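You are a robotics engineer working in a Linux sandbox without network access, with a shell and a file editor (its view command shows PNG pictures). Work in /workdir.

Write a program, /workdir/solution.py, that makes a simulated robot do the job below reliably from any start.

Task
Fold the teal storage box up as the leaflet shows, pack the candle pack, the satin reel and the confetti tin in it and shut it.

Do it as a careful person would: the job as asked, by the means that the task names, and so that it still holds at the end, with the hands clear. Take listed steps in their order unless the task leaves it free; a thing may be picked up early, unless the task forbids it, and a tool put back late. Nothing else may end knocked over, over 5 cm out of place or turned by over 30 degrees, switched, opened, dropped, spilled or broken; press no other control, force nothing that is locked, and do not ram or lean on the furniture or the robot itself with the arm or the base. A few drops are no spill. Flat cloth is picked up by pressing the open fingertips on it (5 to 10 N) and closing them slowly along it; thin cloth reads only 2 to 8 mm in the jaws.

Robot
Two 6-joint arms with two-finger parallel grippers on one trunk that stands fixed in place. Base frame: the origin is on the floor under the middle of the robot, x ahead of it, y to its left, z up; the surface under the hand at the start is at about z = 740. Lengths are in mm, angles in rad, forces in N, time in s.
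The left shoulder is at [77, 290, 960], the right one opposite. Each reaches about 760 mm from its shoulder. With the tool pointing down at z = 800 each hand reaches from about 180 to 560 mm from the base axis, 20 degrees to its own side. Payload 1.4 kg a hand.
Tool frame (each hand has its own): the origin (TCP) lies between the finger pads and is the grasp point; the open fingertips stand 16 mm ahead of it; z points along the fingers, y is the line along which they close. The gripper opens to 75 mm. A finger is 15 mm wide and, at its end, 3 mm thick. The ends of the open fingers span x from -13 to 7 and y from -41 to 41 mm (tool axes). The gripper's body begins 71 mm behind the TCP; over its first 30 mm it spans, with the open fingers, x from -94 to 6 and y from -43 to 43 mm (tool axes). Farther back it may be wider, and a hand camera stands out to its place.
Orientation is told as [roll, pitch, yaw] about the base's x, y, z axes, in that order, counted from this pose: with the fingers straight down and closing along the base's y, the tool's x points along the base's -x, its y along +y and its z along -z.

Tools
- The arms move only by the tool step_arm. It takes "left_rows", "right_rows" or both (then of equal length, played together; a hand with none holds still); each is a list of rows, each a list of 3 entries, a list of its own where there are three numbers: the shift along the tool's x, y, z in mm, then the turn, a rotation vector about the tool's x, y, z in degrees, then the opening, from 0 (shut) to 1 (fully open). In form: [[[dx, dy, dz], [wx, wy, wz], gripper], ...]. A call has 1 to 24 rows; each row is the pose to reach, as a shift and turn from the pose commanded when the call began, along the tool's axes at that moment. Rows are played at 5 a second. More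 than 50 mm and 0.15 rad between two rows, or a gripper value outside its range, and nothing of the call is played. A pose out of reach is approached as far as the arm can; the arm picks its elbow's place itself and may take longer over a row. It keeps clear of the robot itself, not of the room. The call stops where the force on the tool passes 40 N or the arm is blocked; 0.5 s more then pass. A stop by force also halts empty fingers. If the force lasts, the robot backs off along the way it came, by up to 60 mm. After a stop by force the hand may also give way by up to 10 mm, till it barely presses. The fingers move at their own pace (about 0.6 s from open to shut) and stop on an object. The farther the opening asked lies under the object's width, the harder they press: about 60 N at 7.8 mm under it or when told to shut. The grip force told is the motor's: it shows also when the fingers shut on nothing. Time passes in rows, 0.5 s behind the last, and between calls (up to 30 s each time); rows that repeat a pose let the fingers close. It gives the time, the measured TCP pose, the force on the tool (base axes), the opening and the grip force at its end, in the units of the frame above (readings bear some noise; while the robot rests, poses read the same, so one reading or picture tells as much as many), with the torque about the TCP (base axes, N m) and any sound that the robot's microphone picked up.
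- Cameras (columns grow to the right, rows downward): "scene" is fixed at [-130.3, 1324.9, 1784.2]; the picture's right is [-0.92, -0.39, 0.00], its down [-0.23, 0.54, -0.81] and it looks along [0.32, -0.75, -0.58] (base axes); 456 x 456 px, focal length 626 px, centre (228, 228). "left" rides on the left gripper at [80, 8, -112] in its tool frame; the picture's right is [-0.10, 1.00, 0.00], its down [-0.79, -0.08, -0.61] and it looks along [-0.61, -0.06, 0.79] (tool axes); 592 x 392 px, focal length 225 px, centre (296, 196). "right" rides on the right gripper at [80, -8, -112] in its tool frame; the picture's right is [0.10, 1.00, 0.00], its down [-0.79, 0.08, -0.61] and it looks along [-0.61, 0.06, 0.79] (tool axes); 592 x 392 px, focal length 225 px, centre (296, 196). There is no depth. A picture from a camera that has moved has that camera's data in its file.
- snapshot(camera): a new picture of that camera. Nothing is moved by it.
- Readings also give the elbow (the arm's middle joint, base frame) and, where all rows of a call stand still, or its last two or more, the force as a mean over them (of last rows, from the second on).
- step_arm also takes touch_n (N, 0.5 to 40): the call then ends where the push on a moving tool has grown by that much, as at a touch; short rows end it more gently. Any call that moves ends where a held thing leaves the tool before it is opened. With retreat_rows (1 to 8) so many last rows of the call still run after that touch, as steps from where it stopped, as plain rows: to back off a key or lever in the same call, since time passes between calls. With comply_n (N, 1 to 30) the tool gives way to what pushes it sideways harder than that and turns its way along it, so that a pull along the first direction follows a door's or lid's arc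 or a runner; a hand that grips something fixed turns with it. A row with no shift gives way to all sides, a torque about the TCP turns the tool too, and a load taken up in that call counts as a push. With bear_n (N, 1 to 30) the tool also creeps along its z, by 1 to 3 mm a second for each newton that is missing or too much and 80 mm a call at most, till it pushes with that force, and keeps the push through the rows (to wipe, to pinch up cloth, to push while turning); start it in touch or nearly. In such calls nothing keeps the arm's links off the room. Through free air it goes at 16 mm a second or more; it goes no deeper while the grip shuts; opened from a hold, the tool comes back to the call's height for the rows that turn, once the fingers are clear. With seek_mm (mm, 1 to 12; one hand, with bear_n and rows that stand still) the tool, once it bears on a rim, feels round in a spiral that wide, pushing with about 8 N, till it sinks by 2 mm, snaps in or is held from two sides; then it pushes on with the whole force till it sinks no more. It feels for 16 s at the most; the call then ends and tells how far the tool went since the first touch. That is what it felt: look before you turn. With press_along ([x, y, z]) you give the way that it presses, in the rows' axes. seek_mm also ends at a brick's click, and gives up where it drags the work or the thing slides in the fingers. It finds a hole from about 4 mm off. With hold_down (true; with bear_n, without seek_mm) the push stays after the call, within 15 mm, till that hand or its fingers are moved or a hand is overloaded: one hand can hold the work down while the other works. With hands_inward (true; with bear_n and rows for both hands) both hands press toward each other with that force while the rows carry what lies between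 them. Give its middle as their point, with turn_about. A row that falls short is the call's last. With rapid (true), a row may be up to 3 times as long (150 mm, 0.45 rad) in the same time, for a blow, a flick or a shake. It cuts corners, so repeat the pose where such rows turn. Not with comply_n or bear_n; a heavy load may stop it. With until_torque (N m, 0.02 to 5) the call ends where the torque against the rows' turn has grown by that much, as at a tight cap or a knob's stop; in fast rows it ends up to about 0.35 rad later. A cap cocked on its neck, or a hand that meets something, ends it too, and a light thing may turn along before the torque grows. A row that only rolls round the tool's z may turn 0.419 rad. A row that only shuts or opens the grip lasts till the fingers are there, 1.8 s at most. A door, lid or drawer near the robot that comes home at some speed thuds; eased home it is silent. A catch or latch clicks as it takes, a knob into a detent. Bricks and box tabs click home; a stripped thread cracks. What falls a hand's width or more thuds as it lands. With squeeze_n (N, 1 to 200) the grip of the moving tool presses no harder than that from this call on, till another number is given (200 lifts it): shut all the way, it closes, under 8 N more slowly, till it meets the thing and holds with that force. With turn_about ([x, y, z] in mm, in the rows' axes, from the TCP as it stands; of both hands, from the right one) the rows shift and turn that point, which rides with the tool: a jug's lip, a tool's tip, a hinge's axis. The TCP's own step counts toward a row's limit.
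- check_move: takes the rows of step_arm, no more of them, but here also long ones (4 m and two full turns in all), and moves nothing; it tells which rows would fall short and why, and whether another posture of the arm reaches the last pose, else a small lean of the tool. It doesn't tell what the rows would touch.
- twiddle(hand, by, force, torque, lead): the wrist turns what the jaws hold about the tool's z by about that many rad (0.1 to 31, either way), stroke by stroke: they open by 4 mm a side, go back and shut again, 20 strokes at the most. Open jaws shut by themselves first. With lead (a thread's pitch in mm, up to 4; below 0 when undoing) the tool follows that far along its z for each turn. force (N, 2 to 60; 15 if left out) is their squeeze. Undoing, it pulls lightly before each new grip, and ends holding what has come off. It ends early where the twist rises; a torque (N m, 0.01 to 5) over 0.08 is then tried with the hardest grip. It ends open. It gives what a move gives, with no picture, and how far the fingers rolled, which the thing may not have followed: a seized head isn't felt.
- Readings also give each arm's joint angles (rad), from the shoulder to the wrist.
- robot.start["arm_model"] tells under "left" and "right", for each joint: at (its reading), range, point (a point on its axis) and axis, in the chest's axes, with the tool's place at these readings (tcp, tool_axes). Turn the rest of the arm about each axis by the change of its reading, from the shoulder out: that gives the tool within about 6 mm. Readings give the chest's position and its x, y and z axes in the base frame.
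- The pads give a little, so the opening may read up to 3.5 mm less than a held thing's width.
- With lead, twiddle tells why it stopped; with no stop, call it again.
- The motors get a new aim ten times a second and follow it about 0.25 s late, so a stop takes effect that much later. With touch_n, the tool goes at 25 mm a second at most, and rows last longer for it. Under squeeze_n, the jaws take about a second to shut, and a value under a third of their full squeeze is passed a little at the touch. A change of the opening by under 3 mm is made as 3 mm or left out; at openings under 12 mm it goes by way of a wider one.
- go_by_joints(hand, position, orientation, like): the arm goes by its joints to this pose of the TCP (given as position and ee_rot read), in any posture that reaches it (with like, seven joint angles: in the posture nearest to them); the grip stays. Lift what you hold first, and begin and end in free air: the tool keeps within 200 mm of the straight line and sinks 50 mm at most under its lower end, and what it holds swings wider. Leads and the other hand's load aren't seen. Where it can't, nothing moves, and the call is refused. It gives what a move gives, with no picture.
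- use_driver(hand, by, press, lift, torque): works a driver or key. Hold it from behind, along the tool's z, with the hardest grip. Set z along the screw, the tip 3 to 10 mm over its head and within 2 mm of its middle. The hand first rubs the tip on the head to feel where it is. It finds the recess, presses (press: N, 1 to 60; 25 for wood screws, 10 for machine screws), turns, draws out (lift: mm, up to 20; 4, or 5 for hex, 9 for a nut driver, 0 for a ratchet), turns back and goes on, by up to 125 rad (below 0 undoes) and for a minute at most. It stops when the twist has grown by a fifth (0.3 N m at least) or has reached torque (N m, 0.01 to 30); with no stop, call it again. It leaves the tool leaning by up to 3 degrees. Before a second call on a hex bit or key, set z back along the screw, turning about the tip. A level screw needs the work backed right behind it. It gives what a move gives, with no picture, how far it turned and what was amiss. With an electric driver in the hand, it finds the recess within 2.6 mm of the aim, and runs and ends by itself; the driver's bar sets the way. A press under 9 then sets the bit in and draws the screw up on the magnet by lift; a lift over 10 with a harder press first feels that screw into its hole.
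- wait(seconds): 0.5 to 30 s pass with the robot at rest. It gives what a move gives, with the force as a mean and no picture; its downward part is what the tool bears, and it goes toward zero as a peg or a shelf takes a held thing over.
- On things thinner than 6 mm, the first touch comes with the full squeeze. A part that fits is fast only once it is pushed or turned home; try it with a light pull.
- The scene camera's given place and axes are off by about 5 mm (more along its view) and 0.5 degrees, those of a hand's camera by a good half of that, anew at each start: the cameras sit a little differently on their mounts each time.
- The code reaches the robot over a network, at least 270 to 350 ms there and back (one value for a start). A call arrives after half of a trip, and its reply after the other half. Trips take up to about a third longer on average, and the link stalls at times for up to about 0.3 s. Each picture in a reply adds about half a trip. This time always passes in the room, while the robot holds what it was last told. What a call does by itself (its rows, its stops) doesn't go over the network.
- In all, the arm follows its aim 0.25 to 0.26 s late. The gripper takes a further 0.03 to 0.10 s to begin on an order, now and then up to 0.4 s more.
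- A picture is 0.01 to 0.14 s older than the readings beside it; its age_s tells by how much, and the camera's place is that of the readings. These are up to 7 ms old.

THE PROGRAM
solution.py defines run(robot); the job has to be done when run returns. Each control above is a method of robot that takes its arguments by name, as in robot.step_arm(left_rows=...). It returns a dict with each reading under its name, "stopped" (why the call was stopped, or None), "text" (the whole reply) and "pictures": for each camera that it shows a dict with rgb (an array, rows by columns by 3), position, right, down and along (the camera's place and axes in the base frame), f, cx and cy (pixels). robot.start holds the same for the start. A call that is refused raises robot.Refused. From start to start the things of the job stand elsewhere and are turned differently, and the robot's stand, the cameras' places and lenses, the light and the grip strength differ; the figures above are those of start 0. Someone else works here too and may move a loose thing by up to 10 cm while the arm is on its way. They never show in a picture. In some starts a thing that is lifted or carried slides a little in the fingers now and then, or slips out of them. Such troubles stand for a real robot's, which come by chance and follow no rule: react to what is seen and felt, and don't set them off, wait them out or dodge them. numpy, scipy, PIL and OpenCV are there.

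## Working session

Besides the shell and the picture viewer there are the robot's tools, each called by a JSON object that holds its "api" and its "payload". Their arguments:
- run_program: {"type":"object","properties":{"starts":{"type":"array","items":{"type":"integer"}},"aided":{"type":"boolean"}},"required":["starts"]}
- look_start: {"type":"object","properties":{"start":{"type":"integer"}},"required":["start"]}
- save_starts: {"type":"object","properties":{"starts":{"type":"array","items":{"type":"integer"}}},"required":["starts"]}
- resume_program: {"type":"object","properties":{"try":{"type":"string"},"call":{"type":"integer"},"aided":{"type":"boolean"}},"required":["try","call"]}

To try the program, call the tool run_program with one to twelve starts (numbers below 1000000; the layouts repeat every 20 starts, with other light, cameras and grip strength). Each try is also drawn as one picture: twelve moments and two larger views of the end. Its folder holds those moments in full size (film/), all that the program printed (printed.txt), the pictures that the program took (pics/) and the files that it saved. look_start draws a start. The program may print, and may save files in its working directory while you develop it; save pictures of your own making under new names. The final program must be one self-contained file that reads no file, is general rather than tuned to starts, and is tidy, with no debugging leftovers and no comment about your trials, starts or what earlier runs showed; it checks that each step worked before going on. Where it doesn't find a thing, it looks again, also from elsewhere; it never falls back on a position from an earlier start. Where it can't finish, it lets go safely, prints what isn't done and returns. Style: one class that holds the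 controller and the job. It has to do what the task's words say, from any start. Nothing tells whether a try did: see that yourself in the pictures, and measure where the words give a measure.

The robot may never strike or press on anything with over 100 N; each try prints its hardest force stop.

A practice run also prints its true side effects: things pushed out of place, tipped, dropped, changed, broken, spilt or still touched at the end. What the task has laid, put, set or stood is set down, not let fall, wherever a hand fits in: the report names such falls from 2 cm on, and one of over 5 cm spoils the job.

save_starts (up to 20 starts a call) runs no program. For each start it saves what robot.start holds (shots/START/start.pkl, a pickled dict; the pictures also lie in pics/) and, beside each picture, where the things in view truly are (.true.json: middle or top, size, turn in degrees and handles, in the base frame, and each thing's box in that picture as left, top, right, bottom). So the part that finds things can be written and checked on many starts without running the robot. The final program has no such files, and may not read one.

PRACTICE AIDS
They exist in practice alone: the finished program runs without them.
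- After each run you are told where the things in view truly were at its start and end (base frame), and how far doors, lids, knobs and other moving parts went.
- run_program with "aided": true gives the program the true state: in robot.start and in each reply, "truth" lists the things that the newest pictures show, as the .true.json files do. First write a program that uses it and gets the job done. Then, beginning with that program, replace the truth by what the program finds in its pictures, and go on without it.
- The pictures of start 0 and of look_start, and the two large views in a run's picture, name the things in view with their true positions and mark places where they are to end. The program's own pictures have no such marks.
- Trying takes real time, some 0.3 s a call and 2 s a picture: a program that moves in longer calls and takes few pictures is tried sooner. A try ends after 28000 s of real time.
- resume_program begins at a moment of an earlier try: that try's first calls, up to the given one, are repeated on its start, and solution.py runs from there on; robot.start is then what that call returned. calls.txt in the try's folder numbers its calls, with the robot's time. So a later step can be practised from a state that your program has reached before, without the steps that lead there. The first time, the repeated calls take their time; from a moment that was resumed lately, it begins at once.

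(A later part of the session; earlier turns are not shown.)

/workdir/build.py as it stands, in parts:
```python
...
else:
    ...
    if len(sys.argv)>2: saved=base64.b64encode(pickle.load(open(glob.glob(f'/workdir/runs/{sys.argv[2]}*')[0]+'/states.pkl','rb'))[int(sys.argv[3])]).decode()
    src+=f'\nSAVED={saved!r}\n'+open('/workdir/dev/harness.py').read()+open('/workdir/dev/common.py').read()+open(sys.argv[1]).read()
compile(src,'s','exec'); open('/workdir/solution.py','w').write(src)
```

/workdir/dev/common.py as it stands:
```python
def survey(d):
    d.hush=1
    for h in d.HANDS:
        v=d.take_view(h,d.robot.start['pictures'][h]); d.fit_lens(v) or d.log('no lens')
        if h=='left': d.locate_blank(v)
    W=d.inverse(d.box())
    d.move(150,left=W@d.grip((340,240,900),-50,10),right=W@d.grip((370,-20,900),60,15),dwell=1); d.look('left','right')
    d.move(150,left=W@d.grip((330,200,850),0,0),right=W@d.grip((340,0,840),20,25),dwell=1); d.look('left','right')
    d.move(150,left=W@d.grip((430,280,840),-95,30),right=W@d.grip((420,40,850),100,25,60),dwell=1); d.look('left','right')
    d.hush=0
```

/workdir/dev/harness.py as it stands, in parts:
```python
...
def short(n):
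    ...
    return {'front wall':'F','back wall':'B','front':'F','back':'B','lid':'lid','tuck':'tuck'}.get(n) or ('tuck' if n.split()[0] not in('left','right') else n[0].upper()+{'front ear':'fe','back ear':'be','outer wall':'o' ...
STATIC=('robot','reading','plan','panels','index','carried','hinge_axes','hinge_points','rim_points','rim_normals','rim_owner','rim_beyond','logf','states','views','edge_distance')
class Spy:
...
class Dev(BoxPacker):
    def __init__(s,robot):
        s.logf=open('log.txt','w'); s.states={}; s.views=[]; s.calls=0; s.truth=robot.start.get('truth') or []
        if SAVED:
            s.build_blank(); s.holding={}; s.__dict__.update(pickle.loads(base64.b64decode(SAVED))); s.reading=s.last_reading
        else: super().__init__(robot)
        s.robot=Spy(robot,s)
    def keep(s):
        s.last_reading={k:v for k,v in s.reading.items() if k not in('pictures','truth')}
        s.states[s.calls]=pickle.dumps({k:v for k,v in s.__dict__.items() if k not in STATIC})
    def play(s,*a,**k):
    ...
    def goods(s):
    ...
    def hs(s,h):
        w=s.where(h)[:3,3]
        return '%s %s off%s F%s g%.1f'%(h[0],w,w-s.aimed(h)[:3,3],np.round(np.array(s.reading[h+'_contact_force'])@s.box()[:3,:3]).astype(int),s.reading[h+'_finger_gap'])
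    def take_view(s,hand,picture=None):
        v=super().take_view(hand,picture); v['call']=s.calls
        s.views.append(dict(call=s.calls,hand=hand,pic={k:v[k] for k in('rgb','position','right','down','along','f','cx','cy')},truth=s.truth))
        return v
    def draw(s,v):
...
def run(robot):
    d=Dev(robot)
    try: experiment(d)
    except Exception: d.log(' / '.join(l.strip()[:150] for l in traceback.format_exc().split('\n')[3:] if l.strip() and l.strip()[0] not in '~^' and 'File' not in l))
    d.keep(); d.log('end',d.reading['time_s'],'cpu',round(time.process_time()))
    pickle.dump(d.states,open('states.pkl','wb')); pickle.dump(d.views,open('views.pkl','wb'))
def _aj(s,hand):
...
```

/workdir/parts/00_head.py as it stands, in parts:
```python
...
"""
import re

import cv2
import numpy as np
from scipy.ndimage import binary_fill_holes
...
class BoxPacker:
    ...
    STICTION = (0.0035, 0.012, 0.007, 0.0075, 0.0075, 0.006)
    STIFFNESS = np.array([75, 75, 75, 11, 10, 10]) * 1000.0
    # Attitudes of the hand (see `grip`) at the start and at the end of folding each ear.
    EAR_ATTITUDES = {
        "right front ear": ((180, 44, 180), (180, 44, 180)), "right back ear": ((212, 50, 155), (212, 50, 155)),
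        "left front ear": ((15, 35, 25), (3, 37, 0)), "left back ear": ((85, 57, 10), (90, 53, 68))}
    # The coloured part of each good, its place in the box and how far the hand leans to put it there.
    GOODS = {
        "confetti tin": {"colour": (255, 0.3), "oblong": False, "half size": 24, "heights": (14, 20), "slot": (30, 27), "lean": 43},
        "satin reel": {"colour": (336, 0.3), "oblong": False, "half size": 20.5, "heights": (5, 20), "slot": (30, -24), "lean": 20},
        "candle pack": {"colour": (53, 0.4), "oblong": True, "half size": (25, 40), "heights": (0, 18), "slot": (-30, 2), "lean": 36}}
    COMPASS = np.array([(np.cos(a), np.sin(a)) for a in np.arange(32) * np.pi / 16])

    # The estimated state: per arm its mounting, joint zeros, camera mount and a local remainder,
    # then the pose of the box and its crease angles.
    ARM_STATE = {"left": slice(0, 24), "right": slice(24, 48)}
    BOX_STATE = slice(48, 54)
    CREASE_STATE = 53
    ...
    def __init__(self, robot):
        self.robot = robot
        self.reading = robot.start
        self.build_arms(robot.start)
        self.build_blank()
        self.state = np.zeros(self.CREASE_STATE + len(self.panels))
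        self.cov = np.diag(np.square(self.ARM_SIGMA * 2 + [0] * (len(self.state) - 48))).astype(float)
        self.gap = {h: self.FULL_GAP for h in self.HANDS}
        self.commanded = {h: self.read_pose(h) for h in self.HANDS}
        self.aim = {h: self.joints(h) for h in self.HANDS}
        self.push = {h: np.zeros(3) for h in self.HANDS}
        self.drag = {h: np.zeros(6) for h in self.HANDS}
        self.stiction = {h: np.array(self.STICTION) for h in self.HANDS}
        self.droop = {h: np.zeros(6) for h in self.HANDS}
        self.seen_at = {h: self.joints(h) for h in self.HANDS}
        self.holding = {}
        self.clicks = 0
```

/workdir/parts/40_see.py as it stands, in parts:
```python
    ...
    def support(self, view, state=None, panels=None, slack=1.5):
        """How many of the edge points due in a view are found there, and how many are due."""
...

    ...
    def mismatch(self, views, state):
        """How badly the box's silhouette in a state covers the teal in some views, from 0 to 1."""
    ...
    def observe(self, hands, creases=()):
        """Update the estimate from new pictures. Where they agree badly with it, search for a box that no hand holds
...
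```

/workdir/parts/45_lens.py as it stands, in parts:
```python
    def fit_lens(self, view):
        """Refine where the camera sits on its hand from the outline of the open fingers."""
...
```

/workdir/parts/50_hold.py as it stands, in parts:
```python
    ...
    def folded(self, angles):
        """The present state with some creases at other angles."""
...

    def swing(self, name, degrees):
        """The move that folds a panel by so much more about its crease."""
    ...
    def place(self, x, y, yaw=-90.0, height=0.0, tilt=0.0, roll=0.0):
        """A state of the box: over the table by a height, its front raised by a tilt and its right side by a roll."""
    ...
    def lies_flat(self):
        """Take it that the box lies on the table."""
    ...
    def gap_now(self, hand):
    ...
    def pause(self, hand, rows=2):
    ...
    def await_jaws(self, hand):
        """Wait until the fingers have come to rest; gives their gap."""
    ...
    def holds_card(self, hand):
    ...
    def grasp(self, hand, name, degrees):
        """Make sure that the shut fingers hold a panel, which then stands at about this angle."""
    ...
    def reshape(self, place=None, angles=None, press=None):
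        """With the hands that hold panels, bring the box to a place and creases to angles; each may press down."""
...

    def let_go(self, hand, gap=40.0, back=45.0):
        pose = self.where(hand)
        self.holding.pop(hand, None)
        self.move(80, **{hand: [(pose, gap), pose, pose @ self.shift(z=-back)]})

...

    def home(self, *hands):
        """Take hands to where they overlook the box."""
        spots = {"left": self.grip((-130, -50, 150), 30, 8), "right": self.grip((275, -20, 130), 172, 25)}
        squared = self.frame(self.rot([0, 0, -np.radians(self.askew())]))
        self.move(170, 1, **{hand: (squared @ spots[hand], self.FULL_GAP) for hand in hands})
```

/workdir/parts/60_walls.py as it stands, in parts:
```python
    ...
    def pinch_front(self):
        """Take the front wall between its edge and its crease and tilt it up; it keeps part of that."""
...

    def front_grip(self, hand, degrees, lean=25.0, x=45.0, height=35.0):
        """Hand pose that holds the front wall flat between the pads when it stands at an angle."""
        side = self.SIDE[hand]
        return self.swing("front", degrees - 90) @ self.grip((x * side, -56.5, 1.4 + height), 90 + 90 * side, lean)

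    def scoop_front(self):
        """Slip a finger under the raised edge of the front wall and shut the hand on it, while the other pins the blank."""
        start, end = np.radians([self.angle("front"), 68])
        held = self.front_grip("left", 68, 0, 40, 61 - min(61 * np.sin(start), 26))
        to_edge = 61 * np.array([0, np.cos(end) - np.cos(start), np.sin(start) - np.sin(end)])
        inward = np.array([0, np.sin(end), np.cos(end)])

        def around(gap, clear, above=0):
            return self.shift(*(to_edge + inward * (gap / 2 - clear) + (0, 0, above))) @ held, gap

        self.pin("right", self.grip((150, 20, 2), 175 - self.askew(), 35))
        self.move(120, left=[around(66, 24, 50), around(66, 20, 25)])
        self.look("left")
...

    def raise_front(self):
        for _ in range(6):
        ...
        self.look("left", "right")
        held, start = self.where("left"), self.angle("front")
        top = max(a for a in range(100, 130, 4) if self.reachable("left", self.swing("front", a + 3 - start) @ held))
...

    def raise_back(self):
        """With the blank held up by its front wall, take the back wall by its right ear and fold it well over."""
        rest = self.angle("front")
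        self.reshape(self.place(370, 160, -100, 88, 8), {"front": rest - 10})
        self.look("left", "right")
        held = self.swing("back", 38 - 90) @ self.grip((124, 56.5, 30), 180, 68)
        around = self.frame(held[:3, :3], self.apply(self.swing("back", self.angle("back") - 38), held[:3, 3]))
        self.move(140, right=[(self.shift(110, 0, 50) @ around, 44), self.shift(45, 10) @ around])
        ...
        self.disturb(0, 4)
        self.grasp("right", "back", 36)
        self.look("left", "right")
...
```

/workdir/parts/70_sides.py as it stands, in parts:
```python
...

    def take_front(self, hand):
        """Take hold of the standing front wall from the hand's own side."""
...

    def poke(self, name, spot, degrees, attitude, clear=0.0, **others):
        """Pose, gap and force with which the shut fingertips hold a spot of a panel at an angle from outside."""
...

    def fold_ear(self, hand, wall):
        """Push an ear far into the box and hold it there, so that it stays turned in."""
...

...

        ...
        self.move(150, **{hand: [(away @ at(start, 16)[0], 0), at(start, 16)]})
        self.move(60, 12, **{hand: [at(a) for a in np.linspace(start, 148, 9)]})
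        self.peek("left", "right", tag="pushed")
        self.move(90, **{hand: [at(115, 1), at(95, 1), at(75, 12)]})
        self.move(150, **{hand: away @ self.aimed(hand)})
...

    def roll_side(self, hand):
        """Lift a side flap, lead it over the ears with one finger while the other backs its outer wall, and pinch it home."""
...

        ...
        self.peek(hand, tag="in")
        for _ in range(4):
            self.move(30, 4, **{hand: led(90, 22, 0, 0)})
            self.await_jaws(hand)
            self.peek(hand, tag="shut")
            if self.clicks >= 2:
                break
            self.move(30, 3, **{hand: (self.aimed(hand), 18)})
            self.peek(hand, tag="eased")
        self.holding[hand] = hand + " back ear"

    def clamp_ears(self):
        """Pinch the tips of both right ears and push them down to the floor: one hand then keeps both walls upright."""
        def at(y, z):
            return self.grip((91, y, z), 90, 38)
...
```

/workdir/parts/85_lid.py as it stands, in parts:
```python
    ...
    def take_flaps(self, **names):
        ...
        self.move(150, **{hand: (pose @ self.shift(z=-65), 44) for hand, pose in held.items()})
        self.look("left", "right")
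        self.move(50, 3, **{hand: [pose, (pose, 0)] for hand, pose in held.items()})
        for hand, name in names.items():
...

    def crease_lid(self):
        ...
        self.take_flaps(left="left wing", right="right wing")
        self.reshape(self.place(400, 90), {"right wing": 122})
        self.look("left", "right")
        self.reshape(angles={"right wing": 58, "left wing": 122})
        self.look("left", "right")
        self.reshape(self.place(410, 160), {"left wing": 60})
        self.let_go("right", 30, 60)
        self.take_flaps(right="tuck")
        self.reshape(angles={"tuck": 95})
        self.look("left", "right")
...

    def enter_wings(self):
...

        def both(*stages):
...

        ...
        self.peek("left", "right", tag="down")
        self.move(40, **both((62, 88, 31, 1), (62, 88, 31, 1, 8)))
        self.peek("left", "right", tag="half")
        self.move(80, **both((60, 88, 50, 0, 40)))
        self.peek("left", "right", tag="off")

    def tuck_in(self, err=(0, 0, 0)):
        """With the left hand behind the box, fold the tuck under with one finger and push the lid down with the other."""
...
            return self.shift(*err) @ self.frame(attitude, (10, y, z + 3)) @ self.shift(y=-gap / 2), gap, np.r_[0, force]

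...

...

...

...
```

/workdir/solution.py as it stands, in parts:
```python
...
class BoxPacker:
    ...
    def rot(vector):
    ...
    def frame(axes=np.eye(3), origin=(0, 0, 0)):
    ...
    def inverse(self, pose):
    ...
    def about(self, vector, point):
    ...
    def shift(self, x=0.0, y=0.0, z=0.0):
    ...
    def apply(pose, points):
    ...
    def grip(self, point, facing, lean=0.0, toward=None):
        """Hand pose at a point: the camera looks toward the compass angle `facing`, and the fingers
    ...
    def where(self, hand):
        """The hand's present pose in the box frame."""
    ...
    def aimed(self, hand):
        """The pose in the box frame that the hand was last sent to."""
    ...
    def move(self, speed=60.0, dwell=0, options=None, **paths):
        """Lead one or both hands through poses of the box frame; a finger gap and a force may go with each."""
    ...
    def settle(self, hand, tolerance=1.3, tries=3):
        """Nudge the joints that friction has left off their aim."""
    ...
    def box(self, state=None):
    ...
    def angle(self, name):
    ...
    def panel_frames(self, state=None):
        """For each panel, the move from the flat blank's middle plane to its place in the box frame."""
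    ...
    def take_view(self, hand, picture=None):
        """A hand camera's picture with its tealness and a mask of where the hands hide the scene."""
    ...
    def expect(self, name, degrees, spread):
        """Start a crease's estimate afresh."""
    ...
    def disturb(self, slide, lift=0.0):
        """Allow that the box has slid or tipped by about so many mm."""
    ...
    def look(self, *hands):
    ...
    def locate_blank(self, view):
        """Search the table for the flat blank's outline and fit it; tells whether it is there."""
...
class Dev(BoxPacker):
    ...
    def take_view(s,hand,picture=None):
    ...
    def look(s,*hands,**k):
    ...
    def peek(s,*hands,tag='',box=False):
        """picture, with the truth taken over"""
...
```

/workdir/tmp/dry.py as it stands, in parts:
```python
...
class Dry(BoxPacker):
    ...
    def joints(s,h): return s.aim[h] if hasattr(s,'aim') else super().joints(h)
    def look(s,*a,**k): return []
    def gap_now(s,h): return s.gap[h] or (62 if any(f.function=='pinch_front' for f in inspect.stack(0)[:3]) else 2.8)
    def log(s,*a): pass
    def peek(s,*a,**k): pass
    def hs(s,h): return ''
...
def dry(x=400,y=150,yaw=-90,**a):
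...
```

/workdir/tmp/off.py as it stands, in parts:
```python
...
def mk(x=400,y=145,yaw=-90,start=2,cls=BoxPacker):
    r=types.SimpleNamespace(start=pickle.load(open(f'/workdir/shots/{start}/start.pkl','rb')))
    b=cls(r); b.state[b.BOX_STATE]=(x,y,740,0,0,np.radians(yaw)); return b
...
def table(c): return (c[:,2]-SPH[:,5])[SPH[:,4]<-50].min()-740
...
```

```bash
cd /workdir; cp -r parts parts_v1; python3 - <<'E'
import re
def cut(s,a,b,new):
    i=s.index(a); j=s.index(b,i) if b else len(s); return s[:i]+new+s[j:]
# ---- hold
s=open('parts/50_hold.py').read()
s=cut(s,'    def home(self',None,'''    def home(self, *hands):
        """Take hands to where they overlook the box, each from its own side."""
        room, y = self.inverse(self.box()), np.clip(self.box()[1, 3], 20, 165)
        spots = {"left": self.grip((365, y + 240, 875), -70, 14), "right": self.grip((370, y - 275, 870), 82, 25)}
        self.move(170, 1, **{hand: (room @ spots[hand], self.FULL_GAP) for hand in hands})
''')
s=s.replace('''    def let_go(self, hand, gap=40.0, back=45.0):
        pose = self.where(hand)
        self.holding.pop(hand, None)
        self.move(80, **''','''    def let_go(self, hand, gap=40.0, back=45.0):
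        pose = self.where(hand)
        self.holding.pop(hand, None)
        self.move(80, 0, {"squeeze_n": 200}, **''')
open('parts/50_hold.py','w').write(s)
# ---- survey
s=open('parts/45_lens.py').read().rstrip()+'''

    def survey(self):
        """Find the blank, and learn the arms' errors by viewing it from several sides."""
        views = [self.take_view(hand, self.reading["pictures"].get(hand)) for hand in self.HANDS]
        for view in views:
            self.fit_lens(view)
        found = self.locate_blank(views[0])
        for left, right in ((((340, 240, 900), -50, 10), ((370, -20, 900), 60, 15)), (((330, 200, 850), 0, 0), ((340, 0, 840), 20, 25)),
                            (((430, 280, 840), -95, 30), ((420, 40, 850), 100, 25, 60))):
            room = self.inverse(self.box())
            self.move(150, 1, left=room @ self.grip(*left), right=room @ self.grip(*right))
            found = found or any(self.locate_blank(self.take_view(hand)) for hand in self.HANDS)
            if found:
                self.observe(self.HANDS)
        if not found:
            raise RuntimeError("the blank is not to be seen")
        self.home(*self.HANDS)
        self.observe(self.HANDS)
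'''
open('parts/45_lens.py','w').write(s)
s=open('parts/50_hold.py').read(); open('parts/50_hold.py','w').write('\n'+s.lstrip('\n'))
# ---- walls
s=open('parts/60_walls.py').read()
s=cut(s,'    def raise_front(self','        held, start = self.where','''    def hold_front(self):
        """Have the left hand hold the front wall upright, with the box square on the table."""
        if "left" not in self.holding:
            degrees = max(self.angle("front"), 68)
            held = self.front_grip(degrees, 35)
            around = self.frame(held[:3, :3], self.front_grip(self.angle("front"))[:3, 3])
            self.move(140, left=(self.shift(0, -22, 40) @ around, 44))
            self.look("left")
            self.move(50, 3, left=[around, (held, 0)])
            self.grasp("left", "front", degrees)
        self.reshape(self.place(385, 160), {"front": 90}, {"left": 2})
        self.look("left", "right")

    def raise_front(self):
        """Lift the front wall off the table and fold it as far over as the arm can."""
        for _ in range(6):
            if self.angle("front") < 10:
                self.pinch_front()
        if self.angle("front") < 10:
            raise RuntimeError("the front wall stays flat")
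        if self.angle("front") < 45:
            self.scoop_front()
            self.look("left", "right")
        self.hold_front()
''')
s=s.replace('''    def front_grip(self, hand, degrees, lean=25.0, x=45.0, height=35.0):
        """Hand pose that holds the front wall flat between the pads when it stands at an angle."""
        side = self.SIDE[hand]
        return self.swing("front", degrees - 90) @ self.grip((x * side, -56.5, 1.4 + height), 90 + 90 * side, lean)''','''    def front_grip(self, degrees, lean=25.0, x=-45.0, height=35.0):
        """Pose in which the left hand holds the front wall flat between the pads when it stands at an angle."""
        return self.swing("front", degrees - 90) @ self.grip((x, -56.5, 1.4 + height), 0, lean)''')
s=s.replace('self.front_grip("left", 68, 0, 40, ','self.front_grip(68, 0, -40, ')
s=s.replace('''        rest = self.angle("front")
        self.reshape(self.place(370''','''        rest = self.angle("front")
        if "left" not in self.holding:
            self.hold_front()
        self.reshape(self.place(370''')
s=s.replace('''        held = self.swing("back", 38 - 90) @''','''        start = max(self.angle("back"), 38)
        held = self.swing("back", start - 90) @''').replace('self.angle("back") - 38','self.angle("back") - start').replace('self.grasp("right", "back", 36)','self.grasp("right", "back", start - 2)')
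s=cut(s,'''        self.look("left", "right")
        self.reshape(self.place(385, 160, -90, 70, 0)''',None,'''        self.pause("right", 36)
        self.reshape(self.place(385, 160, -90, 18, 0, 12), {"back": 86, "front": rest})
        self.look("left", "right")
        self.let_go("right")
        self.reshape(self.place(385, 160), {"front": rest + 2})
        self.home("right")
        self.let_go("left", back=25)
        self.expect("back", 78, 8)
        self.expect("front", rest, 5)
        self.disturb(4)
        self.look("left", "right")
        if self.angle("back") < 70:
            raise RuntimeError("the back wall sprang back too far")
''')
open('parts/60_walls.py','w').write(s)
# ---- sides
s=open('parts/70_sides.py').read()
s=cut(s,'    def take_front','    def poke','')
s=s.replace('''        self.move(60, 12, **{hand: [at(a) for a in np.linspace(start, 148, 9)]})
        self.peek("left", "right", tag="pushed")
''','''        self.move(60, 28, **{hand: [at(a) for a in np.linspace(start, 148, 9)]})
''')
s=cut(s,'    def roll_side',None,'''    def fold_right_ears(self):
        self.hold_front()
        self.fold_ear("right", "front")
        self.fold_ear("right", "back")

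    def hold_ears(self):
        """Pinch the tips of both right ears and push them down to the floor: one hand then keeps both walls upright."""
        def at(y, z):
            return self.grip((91, y, z), 90, 38)

        if "right" in self.holding:
            return
        if "left" not in self.holding:
            self.hold_front()
        self.move(140, right=[(self.shift(50) @ at(-10, 100), 44), at(-10, 75)])
        self.look("left", "right")
        self.move(50, 1, right=at(14, 25))
        self.look("left", "right")
        self.move(30, right=at(14, 25))
        self.settle("right")
        self.move(60, 3, {"squeeze_n": 6}, right=(at(14, 25), 0))
        self.await_jaws("right")
        self.move(25, 2, right=(at(8, 10), 0, np.array([0, -2, -10.0])))
        self.move(25, 3, {"squeeze_n": 200}, right=(self.where("right"), 0, np.array([0, 0, -8.0])))
        self.holding["right"] = "right back ear"
        self.let_go("left")
        self.move(150, left=self.grip((-190, -30, 120), 30, 30))
        for name in ("front", "back", "right front ear", "right back ear"):
            self.expect(name, 89, 2 if "ear" in name else 10)
        self.disturb(3)
        self.look("left", "right")
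        if not self.holds_card("right") or min(self.angle("front"), self.angle("back")) < 82:
            raise RuntimeError("the right ears are not both held")

    def fold_left_ears(self):
        self.hold_ears()
        self.move(150, left=(self.grip((-210, 50, 90), 80, 50, 10), 0))
        self.fold_ear("left", "back")
        self.move(150, left=self.grip((-200, -20, 90), 50, 40, 40))
        self.fold_ear("left", "front")

    def roll_side(self, hand):
        """Lift a side flap and lead it over the ears with one finger while the other backs its outer wall."""
        side, holder = self.SIDE[hand], next(iter(self.holding))
        x, y = self.state[self.BOX_STATE][:2]

        def led(x, z, lean, gap, force=(0, 0)):
            attitude = self.rot([0, np.radians(lean) * side, 0]) @ self.grip((0, 0, 0), 90, 31)[:3, :3]
            return (self.frame(attitude, (x * side, -4, z)) @ self.shift(y=-side * gap / 2), gap,
                    np.array([force[0] * side, 0, force[1]]))

        self.reshape(self.place(x, y, -90, 19, 0, 12 * side))
        flat = self.inverse(self.box()) @ self.frame(self.rot([0, 0, -np.pi / 2]), (x, y, self.TABLE))
        self.move(150, **{hand: (flat @ led(255, 110, 48, 0)[0], 0)})
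        self.look("left", "right")
        self.move(70, **{hand: [flat @ led(x, z, 50, 0)[0] for x, z in ((240, 45), (200, 32))]})
        self.reshape(self.place(x, y), press={holder: 4})
        self.move(45, **{hand: [led(180, 70, 50, 0), led(150, 97, 50, 30), led(112, 108, 50, 69), led(76, 102, 50, 69)]})
        for name, degrees in (("outer", 87), ("top", 20), ("inner", 10)):
            self.expect(f"{hand} {name}", degrees, 10)
        self.look("left", "right")
        self.clicks = 0
        self.move(50, **{hand: [led(49, 86, 48, 70, (-2, -0.5)), led(43, 64, 32, 62, (-1.5, -1.5)), led(48, 44, 16, 50, (0, -2.5)),
                                led(60, 28, 2, 37, (0, -2.5)), led(74, 21, 0, 23, (0, -2))]})
        self.move(30, 4, **{hand: led(90, 21, 0, 0)})
        self.lock_side(hand)

    def lock_side(self, hand):
        """Pinch the rolled wall, then tilt the hand so that the inner finger drives the tabs into their slots."""
        side, rolled = self.SIDE[hand], 6.5 < self.await_jaws(hand) < 13
        for name, degrees in (("outer", 90), ("top", 81), ("inner", 99), ("front ear", 90), ("back ear", 90)):
            self.expect(f"{hand} {name}", degrees, 0.5)
        if not rolled:
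            raise RuntimeError(f"the {hand} wall did not roll over the ears")
        for again in range(4):
            if self.clicks >= 2:
                break
            if again:
                self.let_go(hand, 26, 0)
                self.move(40, 4, **{hand: [self.side_grip(hand), (self.side_grip(hand), 0)]})
            held = self.where(hand)
            self.move(40, 3, {"squeeze_n": 8}, **{hand: (held, 0)})
            for degrees in (6, 12, 16):
                if self.clicks < 2:
                    tilted = self.about([0, -np.radians(degrees) * side, 0], held[:3, 3] + (0, 0, 18)) @ held
                    self.move(30, 3, **{hand: (tilted, 0, np.array([2.0 * side, 0, -4]))})
        self.let_go(hand, 30, 60)
        self.expect("front", 89, 1)
        self.expect("back", 90.5, 1)
        self.look("left", "right")
        if not self.clicks:
            raise RuntimeError(f"the tabs of the {hand} wall did not click")

    def side_grip(self, hand):
        return self.grip((90 * self.SIDE[hand], -4, 24), 90, 31)

    def hold_side(self):
        """Have the left hand hold the box by its finished left wall."""
        if "left" not in self.holding:
            self.move(140, left=(self.side_grip("left") @ self.shift(z=-60), 36))
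            self.move(60, 3, {"squeeze_n": 30}, left=[self.side_grip("left"), (self.side_grip("left"), 0)])
            self.grasp("left", "left back ear", 90)

    def close_left(self):
        self.hold_ears()
        self.roll_side("left")

    def close_right(self):
        self.hold_side()
        if "right" in self.holding:
            self.let_go("right", 30, 20)
            self.move(120, right=[self.shift(x, -10, 58) @ self.aimed("right") for x in (0, 60)])
            self.expect("right front ear", 85, 4)
            self.expect("right back ear", 85, 4)
        self.look("left", "right")
        self.roll_side("right")

    def present_box(self):
        """Set the box where the right hand reaches into it, and stand back to watch it."""
        self.hold_side()
        self.move(150, right=self.shift(150, -20, 30) @ self.side_grip("right") @ self.shift(z=-60))
        self.reshape(self.place(390, 90))
        self.let_go("left", 30, 60)
        self.move(150, left=self.shift(-60, 0, 30) @ self.aimed("left"))
        self.home("left")
        self.disturb(4)
        self.look("left", "right")
''')
open('parts/70_sides.py','w').write(s)
for f in ('80_goods','85_lid'):
    s=open(f'parts/{f}.py').read()
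    s=re.sub(r' *self\.(peek|log)\(.*\n','',s)
    open(f'parts/{f}.py','w').write(s)
s=open('parts/85_lid.py').read()
s=s.replace('''        self.move(40, **both((62, 88, 31, 1), (62, 88, 31, 1, 8)))
        self.move(80, **both((60, 88, 50, 0, 40)))
''','''        self.move(40, **both((62, 88, 31, 1), (62, 88, 31, 1, 8)))
        self.move(80, **both((60, 88, 50, 0, 40)))
        self.expect("lid", 44, 8)
        self.expect("left wing", 88, 2)
        self.expect("right wing", 88, 2)
        self.disturb(12)
        self.look("left", "right", creases=("lid", "left wing", "right wing"))
        if self.angle("lid") < 28 or min(self.angle("left wing"), self.angle("right wing")) < 80:
            raise RuntimeError("the wings are not inside the walls")
''')
s=cut(s,'    def tuck_in',None,'''    def tuck_in(self):
        """With the left hand behind the box, fold the tuck under with one finger and push the lid down with the other."""
        def astride(y, z, gap=64, force=(0, 0), roll=0.8):
            attitude = self.rot([roll, 0, 0]) @ self.grip((0, 0, 0), 180, 35)[:3, :3]
            return self.frame(attitude, (10, y, z + 3)) @ self.shift(y=-gap / 2), gap, np.r_[0, force]

        def on_tuck(lid, degrees):
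            return self.apply(self.panel_frames(self.folded({"lid": lid, "tuck": degrees}))[self.index["tuck"]], (0, 275, -1.4))[1:]

        fence, (y, z) = self.grip((0, 61, 42), 40, 40, -15), on_tuck(self.angle("lid"), self.angle("tuck"))
        self.move(150, left=[(self.shift(-125, 15, 45) @ fence, 0), self.shift(0, 16) @ fence],
                  right=[(self.shift(110) @ astride(y, z + 35)[0], 64), astride(y, z + 25)])
        self.look("left", "right")
        lid, start = self.angle("lid"), self.angle("tuck")
        stages = [astride(*on_tuck(lid, start)), astride(*on_tuck(lid + 3, max(start, 72)), 64, (0.5, -2)),
                  astride(*on_tuck(50, 92), 64, (2.3, -2)), astride(-41, 88, 64, (3.5, -1)), astride(-43, 80, 46, (2.8, -1.5)),
                  astride(-45, 70, 37, (2, -3.5)), astride(-50, 67, 32, (1.2, -4)), astride(-72, 72, 46, (0, -3), 0.3)]
        self.move(25, 1, left=[(fence, 0, force * (0, -0.8, 0)) for _, _, force in stages], right=stages)
        self.move(70, left=self.shift(0, 16) @ fence, right=astride(-75, 130, 46, (0, 0), 0.2))
        self.move(150, left=self.shift(-120, 16, 40) @ fence)
        self.home("left", "right")
        self.expect("lid", 74, 5)
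        self.expect("tuck", 101, 3)
        self.disturb(12)
        self.look("left", "right", creases=("lid", "tuck"))
        if self.angle("lid") < 62 or self.angle("tuck") < 85:
            raise RuntimeError("the tuck is not inside the front wall")

    def press_lid(self):
        def at(lid, clear=0.0):
            return self.poke("lid", (0, 210), lid, self.grip((0, 0, 0), 150, 25), clear)[0]

        start = self.angle("lid")
        self.move(150, right=(at(start, 30), 0))
        self.look("left", "right")
        self.move(30, 20, right=[at(start), (at(max(start, 80)), 0, np.array([0, 0, -3.0])), (at(91), 0, np.array([0, 0, -5.0]))])
        self.move(40, right=[at(90), at(90, 40)])
        self.home("right")
        self.expect("lid", 90, 6)
        self.expect("tuck", 89, 1)
        self.disturb(5)
        self.look("left", "right")
        if self.angle("lid") < 87:
            raise RuntimeError("the lid is not down")
''')
s=s.replace('wing": 122','wing": 115').replace('{"tuck": 95}','{"tuck": 97}').replace('"right wing": 58','"right wing": 55').replace('{"left wing": 60}','{"left wing": 56}')
open('parts/85_lid.py','w').write(s)
open('parts/90_job.py','w').write('''
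    # ------------------------------------------------------------------ the job

    def withdraw(self):
        """Set down what is held, let go, take both hands clear and see how the box stands."""
        self.holding = {hand: name for hand, name in self.holding.items() if self.holds_card(hand)}
        x, y, z = self.box()[:3, 3]
        if self.holding and z > self.TABLE + 5:
            with suppress(*self.troubles):
                if len(self.holding) > 1:
                    self.let_go("right")
            with suppress(*self.troubles):
                self.reshape(self.place(x, y))
        self.lies_flat()
        for hand in sorted(self.HANDS, key=self.holding.__contains__):
            with suppress(*self.troubles):
                self.let_go(hand, min(self.gap_now(hand) + 25, self.FULL_GAP), 30)
            with suppress(*self.troubles):
                pose = self.where(hand)
                lifted = self.shift(z=max(95 - pose[2, 3], 0)) @ pose
                self.move(100, **{hand: [lifted, self.shift(200 * self.SIDE[hand] - pose[0, 3]) @ lifted]})
            with suppress(*self.troubles):
                self.home(hand)
        self.holding = {}
        self.disturb(10)

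    def run(self):
        steps = {"find the blank": self.survey,
                 "raise the front wall": self.raise_front,
                 "raise the back wall": self.raise_back,
                 "fold the right ears in": self.fold_right_ears,
                 "fold the left ears in": self.fold_left_ears,
                 "roll and lock the left wall": self.close_left,
                 "roll and lock the right wall": self.close_right,
                 "set the box ready": self.present_box,
                 **{f"pack the {name}": partial(self.stow_good, name) for name in self.GOODS},
                 "crease the flaps of the lid": self.crease_lid,
                 "put the wings in": self.enter_wings,
                 "put the tuck in": self.tuck_in,
                 "shut the lid": self.press_lid}
        for number, (name, step) in enumerate(steps.items()):
            if not self.attempt(name, step):
                print("Not done:", "; ".join(list(steps)[number:]))
                return
        print("The box is folded, packed and shut.")

    def attempt(self, name, step, tries=3):
        """Do a step; where it goes wrong, stand back, look and begin it again. Tells whether it is done."""
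        for _ in range(tries):
            try:
                step()
                return True
            except self.troubles as trouble:
                print(f"Trying to {name}: {trouble}")
                self.withdraw()
                self.observe(self.HANDS, list(self.panels)[1:])
        return False
''')
s=open('parts/00_head.py').read()
s=s.replace('import re\n','import re\nfrom contextlib import suppress\nfrom functools import partial\n').replace('        self.reading = robot.start\n','        self.troubles = (RuntimeError, robot.Refused)\n        self.reading = robot.start\n').replace('        self.clicks = 0\n','        self.views = []\n        self.clicks = 0\n')
s=s.replace('"slot": (30, 27)','"slot": (30, 26)').replace('"slot": (30, -24)','"slot": (30, -25)')
open('parts/00_head.py','w').write(s)
E
sed -i 's/SimpleNamespace(start=/SimpleNamespace(Refused=KeyError,start=/' tmp/off.py; head -c 1500 runs/076_start0/calls.txt; sed -n '/^def experiment/,$p' runs/032_start0/solution.py
```

```text
1 3.4 s step_arm
2 3.7 s snapshot
3 4.2 s snapshot
4 7.5 s step_arm
5 7.8 s snapshot
6 8.3 s snapshot
7 13.1 s step_arm
8 13.4 s snapshot
9 13.9 s snapshot
10 16.8 s step_arm
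11 17.1 s snapshot
12 17.6 s snapshot
13 20.6 s step_arm
14 21.0 s snapshot
15 23.7 s step_arm
16 26.0 s step_arm
17 27.2 s step_arm
18 30.7 s step_arm
19 34.1 s step_arm
20 34.4 s snapshot
21 34.9 s snapshot
22 37.4 s step_arm
23 39.1 s step_arm
24 41.4 s step_arm
25 41.8 s snapshot
26 43.9 s step_arm
27 46.3 s step_arm
28 47.5 s step_arm
29 49.0 s step_arm
30 51.1 s step_arm
31 51.5 s snapshot
32 52.0 s snapshot
33 54.6 s step_arm
34 55.0 s snapshot
35 55.5 s snapshot
36 58.1 s step_arm
37 58.5 s snapshot
38 58.9 s snapshot
39 62.3 s step_arm
40 62.7 s snapshot
41 63.2 s snapshot
42 66.4 s step_arm
43 66.8 s snapshot
44 67.3 s snapshot
45 71.7 s step_arm
46 72.0 s snapshot
47 75.9 s step_arm
48 77.2 s step_arm
49 77.6 s snapshot
50 78.1 s snapshot
51 81.8 s step_arm
52 82.3 s snapshot
53 82.8 s snapshot
54 86.6 s step_arm
55 87.0 s snapshot
56 87.5 s snapshot
57 118.5 s wait
58 122.1 s step_arm
59 122.5 s snapshot
60 123.0 s snapshot
61 125.7 s step_arm
62 126.0 s snapshot
63 126.5 s snapshot
64 128.5 s step_arm
65 130.0 s step_arm
66 132.3 s step_arm
67 134.2 s step_arm
68 134.5 s snapshot
69 135.0 s snapshot
70 137.3 s step_arm
71 137.7 s snapshot
72 141.0 s step_arm
73 142.3 s step_arm
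74 144.2 s step_arm
75 144.6 s snapshot
76 145.1 s snapshot
77 147.8 s step_arm
78 153.5 s step_arm
79 155.6 s stepdef experiment(d):
    survey(d)
    d.home('left','right'); d.look('left','right')
    d.raise_front()
```

```bash
cd /workdir; python3 - <<'E'
s=open('dev/harness.py').read()
s=s.replace("'states','views',","'states','views','shots','frozen','troubles','first','last','tries',")
s=s.replace("s.states={}; s.views=[];","s.states={}; s.views=[]; s.shots=[]; s.frozen=set(); s.first=s.last=None; s.tries=3; s.troubles=(RuntimeError,robot.Refused);")
s=s.replace("s.views.append(","s.shots.append(").replace("pickle.dump(d.views","pickle.dump(d.shots")
s=s.replace("    def keep(s):\n","    def keep(s):\n        if s.calls in s.frozen: return\n")
a=s.index("    def look(s"); b=s.index("    def peek")
s=s[:a]+'''    def observe(s,hands,creases=()):
        m=super().observe(hands,creases); vs=s.views
        s.truth=list({t['name']:t for v in s.shots[-len(vs):] for t in v['truth']}.values())
        for v in vs: s.draw(v)
        s.log(s.caller(),'LOOK',*['%s%d/%d'%(v['hand'][0],*s.support(v)) for v in vs],'m%.0f'%(100*s.mismatch(vs,s.state)),'MOVED %.0f'%m if m else '',s.cmp())
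        return m
    def cmp(s):
        b=s.state[s.BOX_STATE]; o=['box %.0f,%.0f y%.0f'%(b[0],b[1],np.degrees(b[5]))]; T={}
        for t in s.truth:
            if t['name']=='teal storage box': o.append('(%+.0f%+.0f%+.0f y%+.0f)'%(*(t['centre']-b[:3]-(0,0,1.4)),t['yaw']-np.degrees(b[5])))
            elif 'now' in t: T[short(t['name'])]=t['now']
        said=s.__dict__.setdefault('said',{})
        for n in list(s.panels)[1:]:
            k=short(n); e=s.angle(n); t=T.get(k)
            if t is not None and abs(t-e)>2.5: o.append('%s=%.0f(T%.0f)'%(k,e,t)); said[k]=None
            elif said.get(k,0) is None or abs(said.get(k,0)-e)>2.5: o.append('%s=%.0f%s'%(k,e,'?'*(t is None))); said[k]=e
        return ' '.join(o)
    def caller(s):
        import sys
        f=sys._getframe(2)
        while f.f_code.co_name in('look','move','<genexpr>'): f=f.f_back
        return f.f_code.co_name
    def move(s,speed=60.0,dwell=0,options=None,**p):
        super().move(speed,dwell,options,**p)
        s.log(' ',s.caller(),' | '.join(s.hs(h) for h in p))
    def spot_good(s,n,v):
        r=super().spot_good(n,v); s.log('SPOT',n,r,'|T',s.goods()); return r
    def attempt(s,name,step,tries=3):
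        if s.first and s.first not in name or s.last=='done': return True
        s.first=None; s.keep(); s.frozen.add(s.calls); s.log('STEP',name)
        if s.last and s.last in name: s.last='done'
        def logged():
            try: step()
            except s.troubles as e:
                s.log('FAIL',e,[f.name for f in traceback.extract_tb(e.__traceback__)][1:]); s.keep(); s.frozen.add(s.calls); s.tries-=1
                if s.tries<=0: raise StopIteration
                raise
        return super().attempt(name,logged,tries)
    def go(s,first=None,last=None,tries=3):
        s.first,s.last,s.tries=first,last,tries
        try: s.run(); s.log('FINISHED')
        except StopIteration: pass
'''+s[b:]
s=s.replace("return '%s %s off%s F%s g%.1f'%(h[0],w,w-s.aimed(h)[:3,3],np.round(np.array(s.reading[h+'_contact_force'])@s.box()[:3,:3]).astype(int),s.reading[h+'_finger_gap'])","return '%s %.0f,%.0f,%.0f off %.0f,%.0f,%.0f g%.1f'%(h[0],*w,*(w-s.aimed(h)[:3,3]),s.reading[h+'_finger_gap'])")
open('dev/harness.py','w').write(s)
open('dev/common.py','w').write('')
E
./build.py; cat > tmp/d4.py <<'E'
from dry import *
Dry.observe=lambda s,*a,**k:0; Dry.look=lambda s,*a,**k:[0,0]
g0=Dry.gap_now
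def gn(s,h):
    if not s.gap[h] and any(f.function=='lock_side' for f in inspect.stack(0)[:4]): s.clicks+=.3; return 8.6
    return g0(s,h)
Dry.gap_now=gn
d=dry(*map(float,sys.argv[1:4])); d.survey=lambda:0; d.lim=dict(j=5,pl=12,tb=4,arm=20,pan=float(sys.argv[4]))
def att(n,st): print('==',n); st(); return True
d.attempt=att; d.run(); print(d.rows/5)
E
cd tmp; time python3 d4.py 388 138 -102 2 2>&1 | cut -c1-150
```

```text
== find the blank
== raise the front wall
Traceback (most recent call last):
  File "/workdir/tmp/d4.py", line 10, in <module>
    d.attempt=att; d.run(); print(d.rows/5)
                   ~~~~~^^
  File "/workdir/dev/core.py", line 1339, in run
    if not self.attempt(name, step):
           ~~~~~~~~~~~~^^^^^^^^^^^^
  File "/workdir/tmp/d4.py", line 9, in att
    def att(n,st): print('==',n); st(); return True
                                  ~~^^
  File "/workdir/dev/core.py", line 885, in raise_front
    raise RuntimeError("the front wall stays flat")
RuntimeError: the front wall stays flat
real	0m2.863s
user	0m2.739s
sys	0m0.189s
```

```bash
cd /workdir/tmp; sed -i 's/inspect.stack(0)\[:3\]/inspect.stack(0)[:4]/' dry.py; time python3 d4.py 388 138 -102 2 2>&1 | cut -c1-130
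```

```text
== find the blank
== raise the front wall
== raise the back wall
reshape:move(60, 1, **{hand: [(self l j3 36@0 pl 113 tb 174 pan -2 tuck/wrist@6 arm 99
reshape:move(60, 1, **{hand: [(self r j5 32@0 pl 113 tb 43 pan -1 Ri/body@5 arm 107
pause:play({hand: [(self.aim[hand l j3 43@0 pl 127 tb 184 pan -2 tuck/wrist@0 arm 99
pause:play({hand: [(self.aim[hand r j4 33@0 pl 113 tb 43 pan -1 Ri/body@0 arm 108
reshape:move(60, 1, **{hand: [(self l j3 16@6 pl 57 tb 83 pan -1 tuck/body@0 arm 99
reshape:move(60, 1, **{hand: [(self r j4 39@0 pl 129 tb 43 pan -1 Ri/body@0 arm 106
== fold the right ears in
== fold the left ears in
hold_ears:move(60, 3, {"squeeze_n": 6 r j5 58@0 pl 61 tb 54 pan 2 Rfe/fing@1 arm 56
pause:play({hand: [(self.aim[hand r j5 58@0 pl 61 tb 54 pan 2 Rfe/fing@0 arm 56
hold_ears:move(25, 2, right=(at(8, 10 r j5 59@0 pl 20 tb 39 pan -0 Rfe/fing@3 arm 24
hold_ears:move(25, 3, {"squeeze_n": 2 r j5 60@1 pl 27 tb 39 pan -0 Rfe/fing@0 arm 25
let_go:move(80, 0, {"squeeze_n": 2 r j5 60@0 pl 34 tb 39 pan -0 Rfe/fing@0 arm 27
hold_ears:move(150, left=self.grip((- r j5 60@0 pl 34 tb 39 pan -0 Rfe/fing@0 arm 67
fold_left_ears:move(150, left=(self.grip(( r j5 60@0 pl 34 tb 39 pan -1 Rfe/fing@0 arm 141
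fold_ear:move(150, **{hand: [(away @ r j5 60@0 pl 34 tb 39 pan -1 Rfe/fing@0 arm 211
fold_ear:move(60, 28, **{hand: [at(a r j5 60@0 pl 34 tb 39 pan -1 Rfe/fing@0 arm 67
fold_ear:move(90, **{hand: [at(115,  r j5 60@0 pl 34 tb 39 pan -1 Rfe/fing@0 arm 79
fold_ear:move(150, **{hand: away @ s r j5 60@0 pl 34 tb 39 pan -1 Rfe/fing@0 arm 179
fold_left_ears:move(150, left=self.grip((- r j5 60@0 pl 34 tb 39 pan -1 Rfe/fing@0 arm 176
fold_ear:move(150, **{hand: [(away @ r j5 60@0 pl 34 tb 39 pan -1 Rfe/fing@0 arm 113
fold_ear:move(60, 28, **{hand: [at(a r j5 60@0 pl 34 tb 39 pan -1 Rfe/fing@0 arm 40
fold_ear:move(90, **{hand: [at(115,  r j5 60@0 pl 34 tb 39 pan -1 Rfe/fing@0 arm 49
== roll and lock the left wall
reshape:move(60, 1, **{hand: [(self r j5 62@0 pl 40 tb 37 pan -1 Rfe/fing@2 arm 146
roll_side:move(150, **{hand: (flat @  r j5 65@0 pl 55 tb 37 pan -1 Rfe/fing@0 arm 183
roll_side:move(70, **{hand: [flat @ l l j5 31@3 pl 50 tb 42 pan 0 Li/fing@4 arm 99
roll_side:move(70, **{hand: [flat @ l r j5 65@0 pl 55 tb 37 pan -1 Rfe/fing@0 arm 267
reshape:move(60, 1, **{hand: [(self r j5 59@2 pl 44 tb 38 pan -1 Rfe/fing@2 arm 249
roll_side:move(45, **{hand: [led(180, r j5 59@0 pl 44 tb 39 pan -1 Rfe/fing@0 arm 113
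roll_side:move(50, **{hand: [led(49,  l j3 29@4 pl 42 tb 50 pan -1 Li/fing@3 arm 99
roll_side:move(50, **{hand: [led(49,  r j5 59@0 pl 44 tb 39 pan -1 Rfe/fing@0 arm 53
roll_side:move(30, 4, **{hand: led(90 l j3 31@0 pl 47 tb 56 pan -1 Lt/fing@1 arm 99
roll_side:move(30, 4, **{hand: led(90 r j5 59@0 pl 44 tb 39 pan -1 Rfe/fing@0 arm 55
pause:play({hand: [(self.aim[hand l j3 31@0 pl 50 tb 56 pan -1 Lt/fing@0 arm 99
pause:play({hand: [(self.aim[hand r j5 59@0 pl 44 tb 39 pan -1 Rfe/fing@0 arm 58
lock_side:move(40, 3, {"squeeze_n": 8 l j3 31@0 pl 50 tb 56 pan -1 Lfe/fing@0 arm 99
lock_side:move(40, 3, {"squeeze_n": 8 r j5 59@0 pl 44 tb 39 pan -1 Rfe/fing@0 arm 58
lock_side:move(30, 3, **{hand: (tilte l j3 31@0 pl 35 tb 55 pan -1 Lt/fing@0 arm 99
lock_side:move(30, 3, **{hand: (tilte r j5 59@0 pl 44 tb 39 pan -1 Rfe/fing@0 arm 38
lock_side:move(30, 3, **{hand: (tilte l j3 32@0 pl 36 tb 53 pan -1 Lt/fing@0 arm 99
lock_side:move(30, 3, **{hand: (tilte r j5 59@0 pl 44 tb 39 pan -1 Rfe/fing@0 arm 19
lock_side:move(30, 3, **{hand: (tilte l j3 33@0 pl 36 tb 52 pan -1 Lo/fing@1 arm 99
lock_side:move(30, 3, **{hand: (tilte r j5 59@0 pl 44 tb 39 pan -1 Rfe/fing@0 arm 6
let_go:move(80, 0, {"squeeze_n": 2 l j3 35@0 pl 50 tb 48 pan 2 Lt/fing@0 arm 99
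let_go:move(80, 0, {"squeeze_n": 2 r j5 59@0 pl 44 tb 39 pan -1 Rfe/fing@0 arm 6
lock_side:move(40, 4, **{hand: [self. l j3 31@2 pl 50 tb 51 pan -1 Lfe/fing@3 arm 99
lock_side:move(40, 3, {"squeeze_n": 8 l j3 31@0 pl 50 tb 59 pan -1 Lfe/fing@0 arm 99
lock_side:move(30, 3, **{hand: (tilte l j3 31@0 pl 36 tb 58 pan -1 Lt/fing@0 arm 99
lock_side:move(30, 3, **{hand: (tilte r j5 59@0 pl 44 tb 39 pan -1 Rfe/fing@0 arm 39
lock_side:move(30, 3, **{hand: (tilte l j3 32@0 pl 36 tb 56 pan -1 Li/fing@0 arm 99
lock_side:move(30, 3, **{hand: (tilte l j3 33@0 pl 36 tb 55 pan -1 Lt/fing@1 arm 99
lock_side:move(30, 3, **{hand: (tilte r j5 59@0 pl 44 tb 39 pan -1 Rfe/fing@0 arm 7
let_go:move(80, 0, {"squeeze_n": 2 r j5 59@0 pl 44 tb 39 pan -1 Rfe/fing@0 arm 7
lock_side:move(40, 4, **{hand: [self. l j3 31@2 pl 50 tb 53 pan -1 Lfe/fing@3 arm 99
let_go:move(80, 0, {"squeeze_n": 2 r j5 59@0 pl 44 tb 39 pan -1 Rfe/fing@0 arm 3
== roll and lock the right wall
hold_side:move(140, left=(self.side_g r j5 59@0 pl 44 tb 39 pan -1 Rfe/fing@0 arm 31
hold_side:move(60, 3, {"squeeze_n": 3 l j3 29@0 pl 32 tb 59 pan -1 Lfe/fing@4 arm 99
hold_side:move(60, 3, {"squeeze_n": 3 r j5 59@0 pl 44 tb 39 pan -1 Rfe/fing@0 arm 58
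pause:play({hand: [(self.aim[hand l j3 31@0 pl 50 tb 59 pan -1 Lfe/fing@0 arm 99
let_go:move(80, 0, {"squeeze_n": 2 l j3 31@0 pl 50 tb 59 pan -1 Lfe/fing@0 arm 99
close_right:move(120, right=[self.shift l j3 31@0 pl 50 tb 59 pan -1 Lfe/fing@0 arm 99
reshape:move(60, 1, **{hand: [(self l j3 29@1 pl 50 tb 55 pan -1 Lfe/fing@1 arm 99
roll_side:move(150, **{hand: (flat @  l j3 29@0 pl 50 tb 55 pan -1 Lfe/fing@0 arm 99
roll_side:move(70, **{hand: [flat @ l r j3 27@1 pl 50 tb 42 pan 0 Ri/fing@4 arm 274
reshape:move(60, 1, **{hand: [(self l j3 29@0 pl 37 tb 57 pan -1 Lfe/fing@2 arm 99
roll_side:move(45, **{hand: [led(180, l j3 30@0 pl 37 tb 59 pan -1 Lfe/fing@0 arm 99
roll_side:move(50, **{hand: [led(49,  r j3 45@0 pl 43 tb 50 pan -1 Ri/fing@3 arm 47
roll_side:move(30, 4, **{hand: led(90 r j4 61@0 pl 48 tb 56 pan -1 Ri/fing@0 arm 49
pause:play({hand: [(self.aim[hand l j3 30@0 pl 37 tb 59 pan -1 Lfe/fing@0 arm 99
pause:play({hand: [(self.aim[hand r j4 62@0 pl 50 tb 56 pan -1 Ri/fing@0 arm 50
lock_side:move(40, 3, {"squeeze_n": 8 l j3 30@0 pl 37 tb 59 pan -1 Lfe/fing@0 arm 99
lock_side:move(40, 3, {"squeeze_n": 8 r j4 62@0 pl 50 tb 56 pan -1 Rfe/fing@0 arm 50
lock_side:move(30, 3, **{hand: (tilte r j4 50@1 pl 42 tb 55 pan -1 Rt/fing@0 arm 34
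lock_side:move(30, 3, **{hand: (tilte r j4 41@1 pl 42 tb 53 pan -1 Rt/fing@0 arm 18
lock_side:move(30, 3, **{hand: (tilte r j4 35@1 pl 43 tb 52 pan -1 Ro/fing@1 arm 8
let_go:move(80, 0, {"squeeze_n": 2 l j3 30@0 pl 37 tb 59 pan -1 Lfe/fing@0 arm 99
let_go:move(80, 0, {"squeeze_n": 2 r j4 37@0 pl 50 tb 48 pan 2 Ro/fing@0 arm 6
lock_side:move(40, 4, **{hand: [self. r j4 44@0 pl 50 tb 51 pan -1 Rfe/fing@3 arm 15
lock_side:move(40, 3, {"squeeze_n": 8 r j4 61@0 pl 50 tb 59 pan -1 Rfe/fing@0 arm 50
lock_side:move(30, 3, **{hand: (tilte r j4 50@1 pl 42 tb 58 pan -1 Rt/fing@0 arm 33
lock_side:move(30, 3, **{hand: (tilte r j4 41@1 pl 42 tb 56 pan -1 Ri/fing@0 arm 18
lock_side:move(30, 3, **{hand: (tilte r j4 35@1 pl 43 tb 55 pan -1 Rt/fing@1 arm 7
let_go:move(80, 0, {"squeeze_n": 2 r j4 37@0 pl 50 tb 51 pan 3 Ro/fing@0 arm 5
lock_side:move(40, 4, **{hand: [self. r j4 43@0 pl 50 tb 53 pan -1 Rfe/fing@3 arm 14
let_go:move(80, 0, {"squeeze_n": 2 r j4 26@3 pl 29 tb 51 pan 5 Ro/fing@0 arm -9
== set the box ready
present_box:move(150, right=self.shift( l j3 30@0 pl 37 tb 59 pan -1 Lfe/fing@0 arm 99
reshape:move(60, 1, **{hand: [(self l j3 31@0 pl 40 tb 59 pan -1 Lfe/fing@4 arm 99
== pack the confetti tin
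stow_good:move(30, 1, right=(self.ove r j5 54@0 pl 63 tb 26 pan 2 lid/fing@2 arm 95
stow_good:move(40, 3, right=(self.aim r j5 55@0 pl 78 tb 26 pan 2 lid/fing@0 arm 99
stow_good:move(90, 0, {"squeeze_n": 2 r j5 53@3 pl 36 tb 39 pan 1 lid/fing@0 arm 98
== pack the satin reel
== pack the candle pack
== crease the flaps of the lid
reshape:move(60, 1, **{hand: [(self r j4 9@9 pl 129 tb 94 pan -1 Rw/fing@9 arm 139
reshape:move(60, 1, **{hand: [(self r j4 9@0 pl 130 tb 110 pan 1 Rw/fing@0 arm 140
let_go:move(80, 0, {"squeeze_n": 2 r j5 5@3 pl 166 tb 110 pan 9 Rw/fing@0 arm 138
let_go:move(80, 0, {"squeeze_n": 2 r j5 5@0 pl 166 tb 110 pan 60 Rw/fing@0 arm 195
== put the wings in
enter_wings:move(40, 3, **both((20, 108 l j3 21@6 pl 98 tb 71 pan -1 Lw/fing@3 arm 99
enter_wings:move(40, 3, **both((20, 108 r j3 27@6 pl 96 tb 71 pan -1 Rw/fing@3 arm 139
== put the tuck in
tuck_in:move(25, 1, left=[(fence, 0 r j3 39@16 pl 79 tb 84 pan -1 tuck/fing@19 arm 50
tuck_in:move(70, left=self.shift(0, r j3 58@0 pl 120 tb 115 pan -1 tuck/fing@0 arm 85
== shut the lid
The box is folded, packed and shut.
529.2
real	0m14.336s
user	0m14.344s
sys	0m0.161s
```

```bash
cd /workdir; python3 - <<'E'
s=open('parts/70_sides.py').read()
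a=s.index('        for again in range(4):'); b=s.index('        self.expect("front", 89, 1)')
s=s[:a]+'''        for _ in range(4):
            held = self.where(hand)
            for degrees in (0, 6, 12, 14):
                if self.clicks < 2:
                    tilted = self.about([0, -np.radians(degrees) * side, 0], held[:3, 3] + (0, 0, 18)) @ held
                    self.move(30, 3, {"squeeze_n": 8}, **{hand: (tilted, 0, np.array([2.0 * side, 0, -4]) * (degrees > 0))})
            self.let_go(hand, 28, 0)
            self.move(50, **{hand: self.side_grip(hand)})
            if self.clicks >= 2:
                break
            self.move(40, 4, **{hand: (self.side_grip(hand), 0)})
        self.let_go(hand, 30, 60)
'''+s[b:]
open('parts/70_sides.py','w').write(s)
E
./B "d.go(tries=1)"
```

```text
(no output)
```

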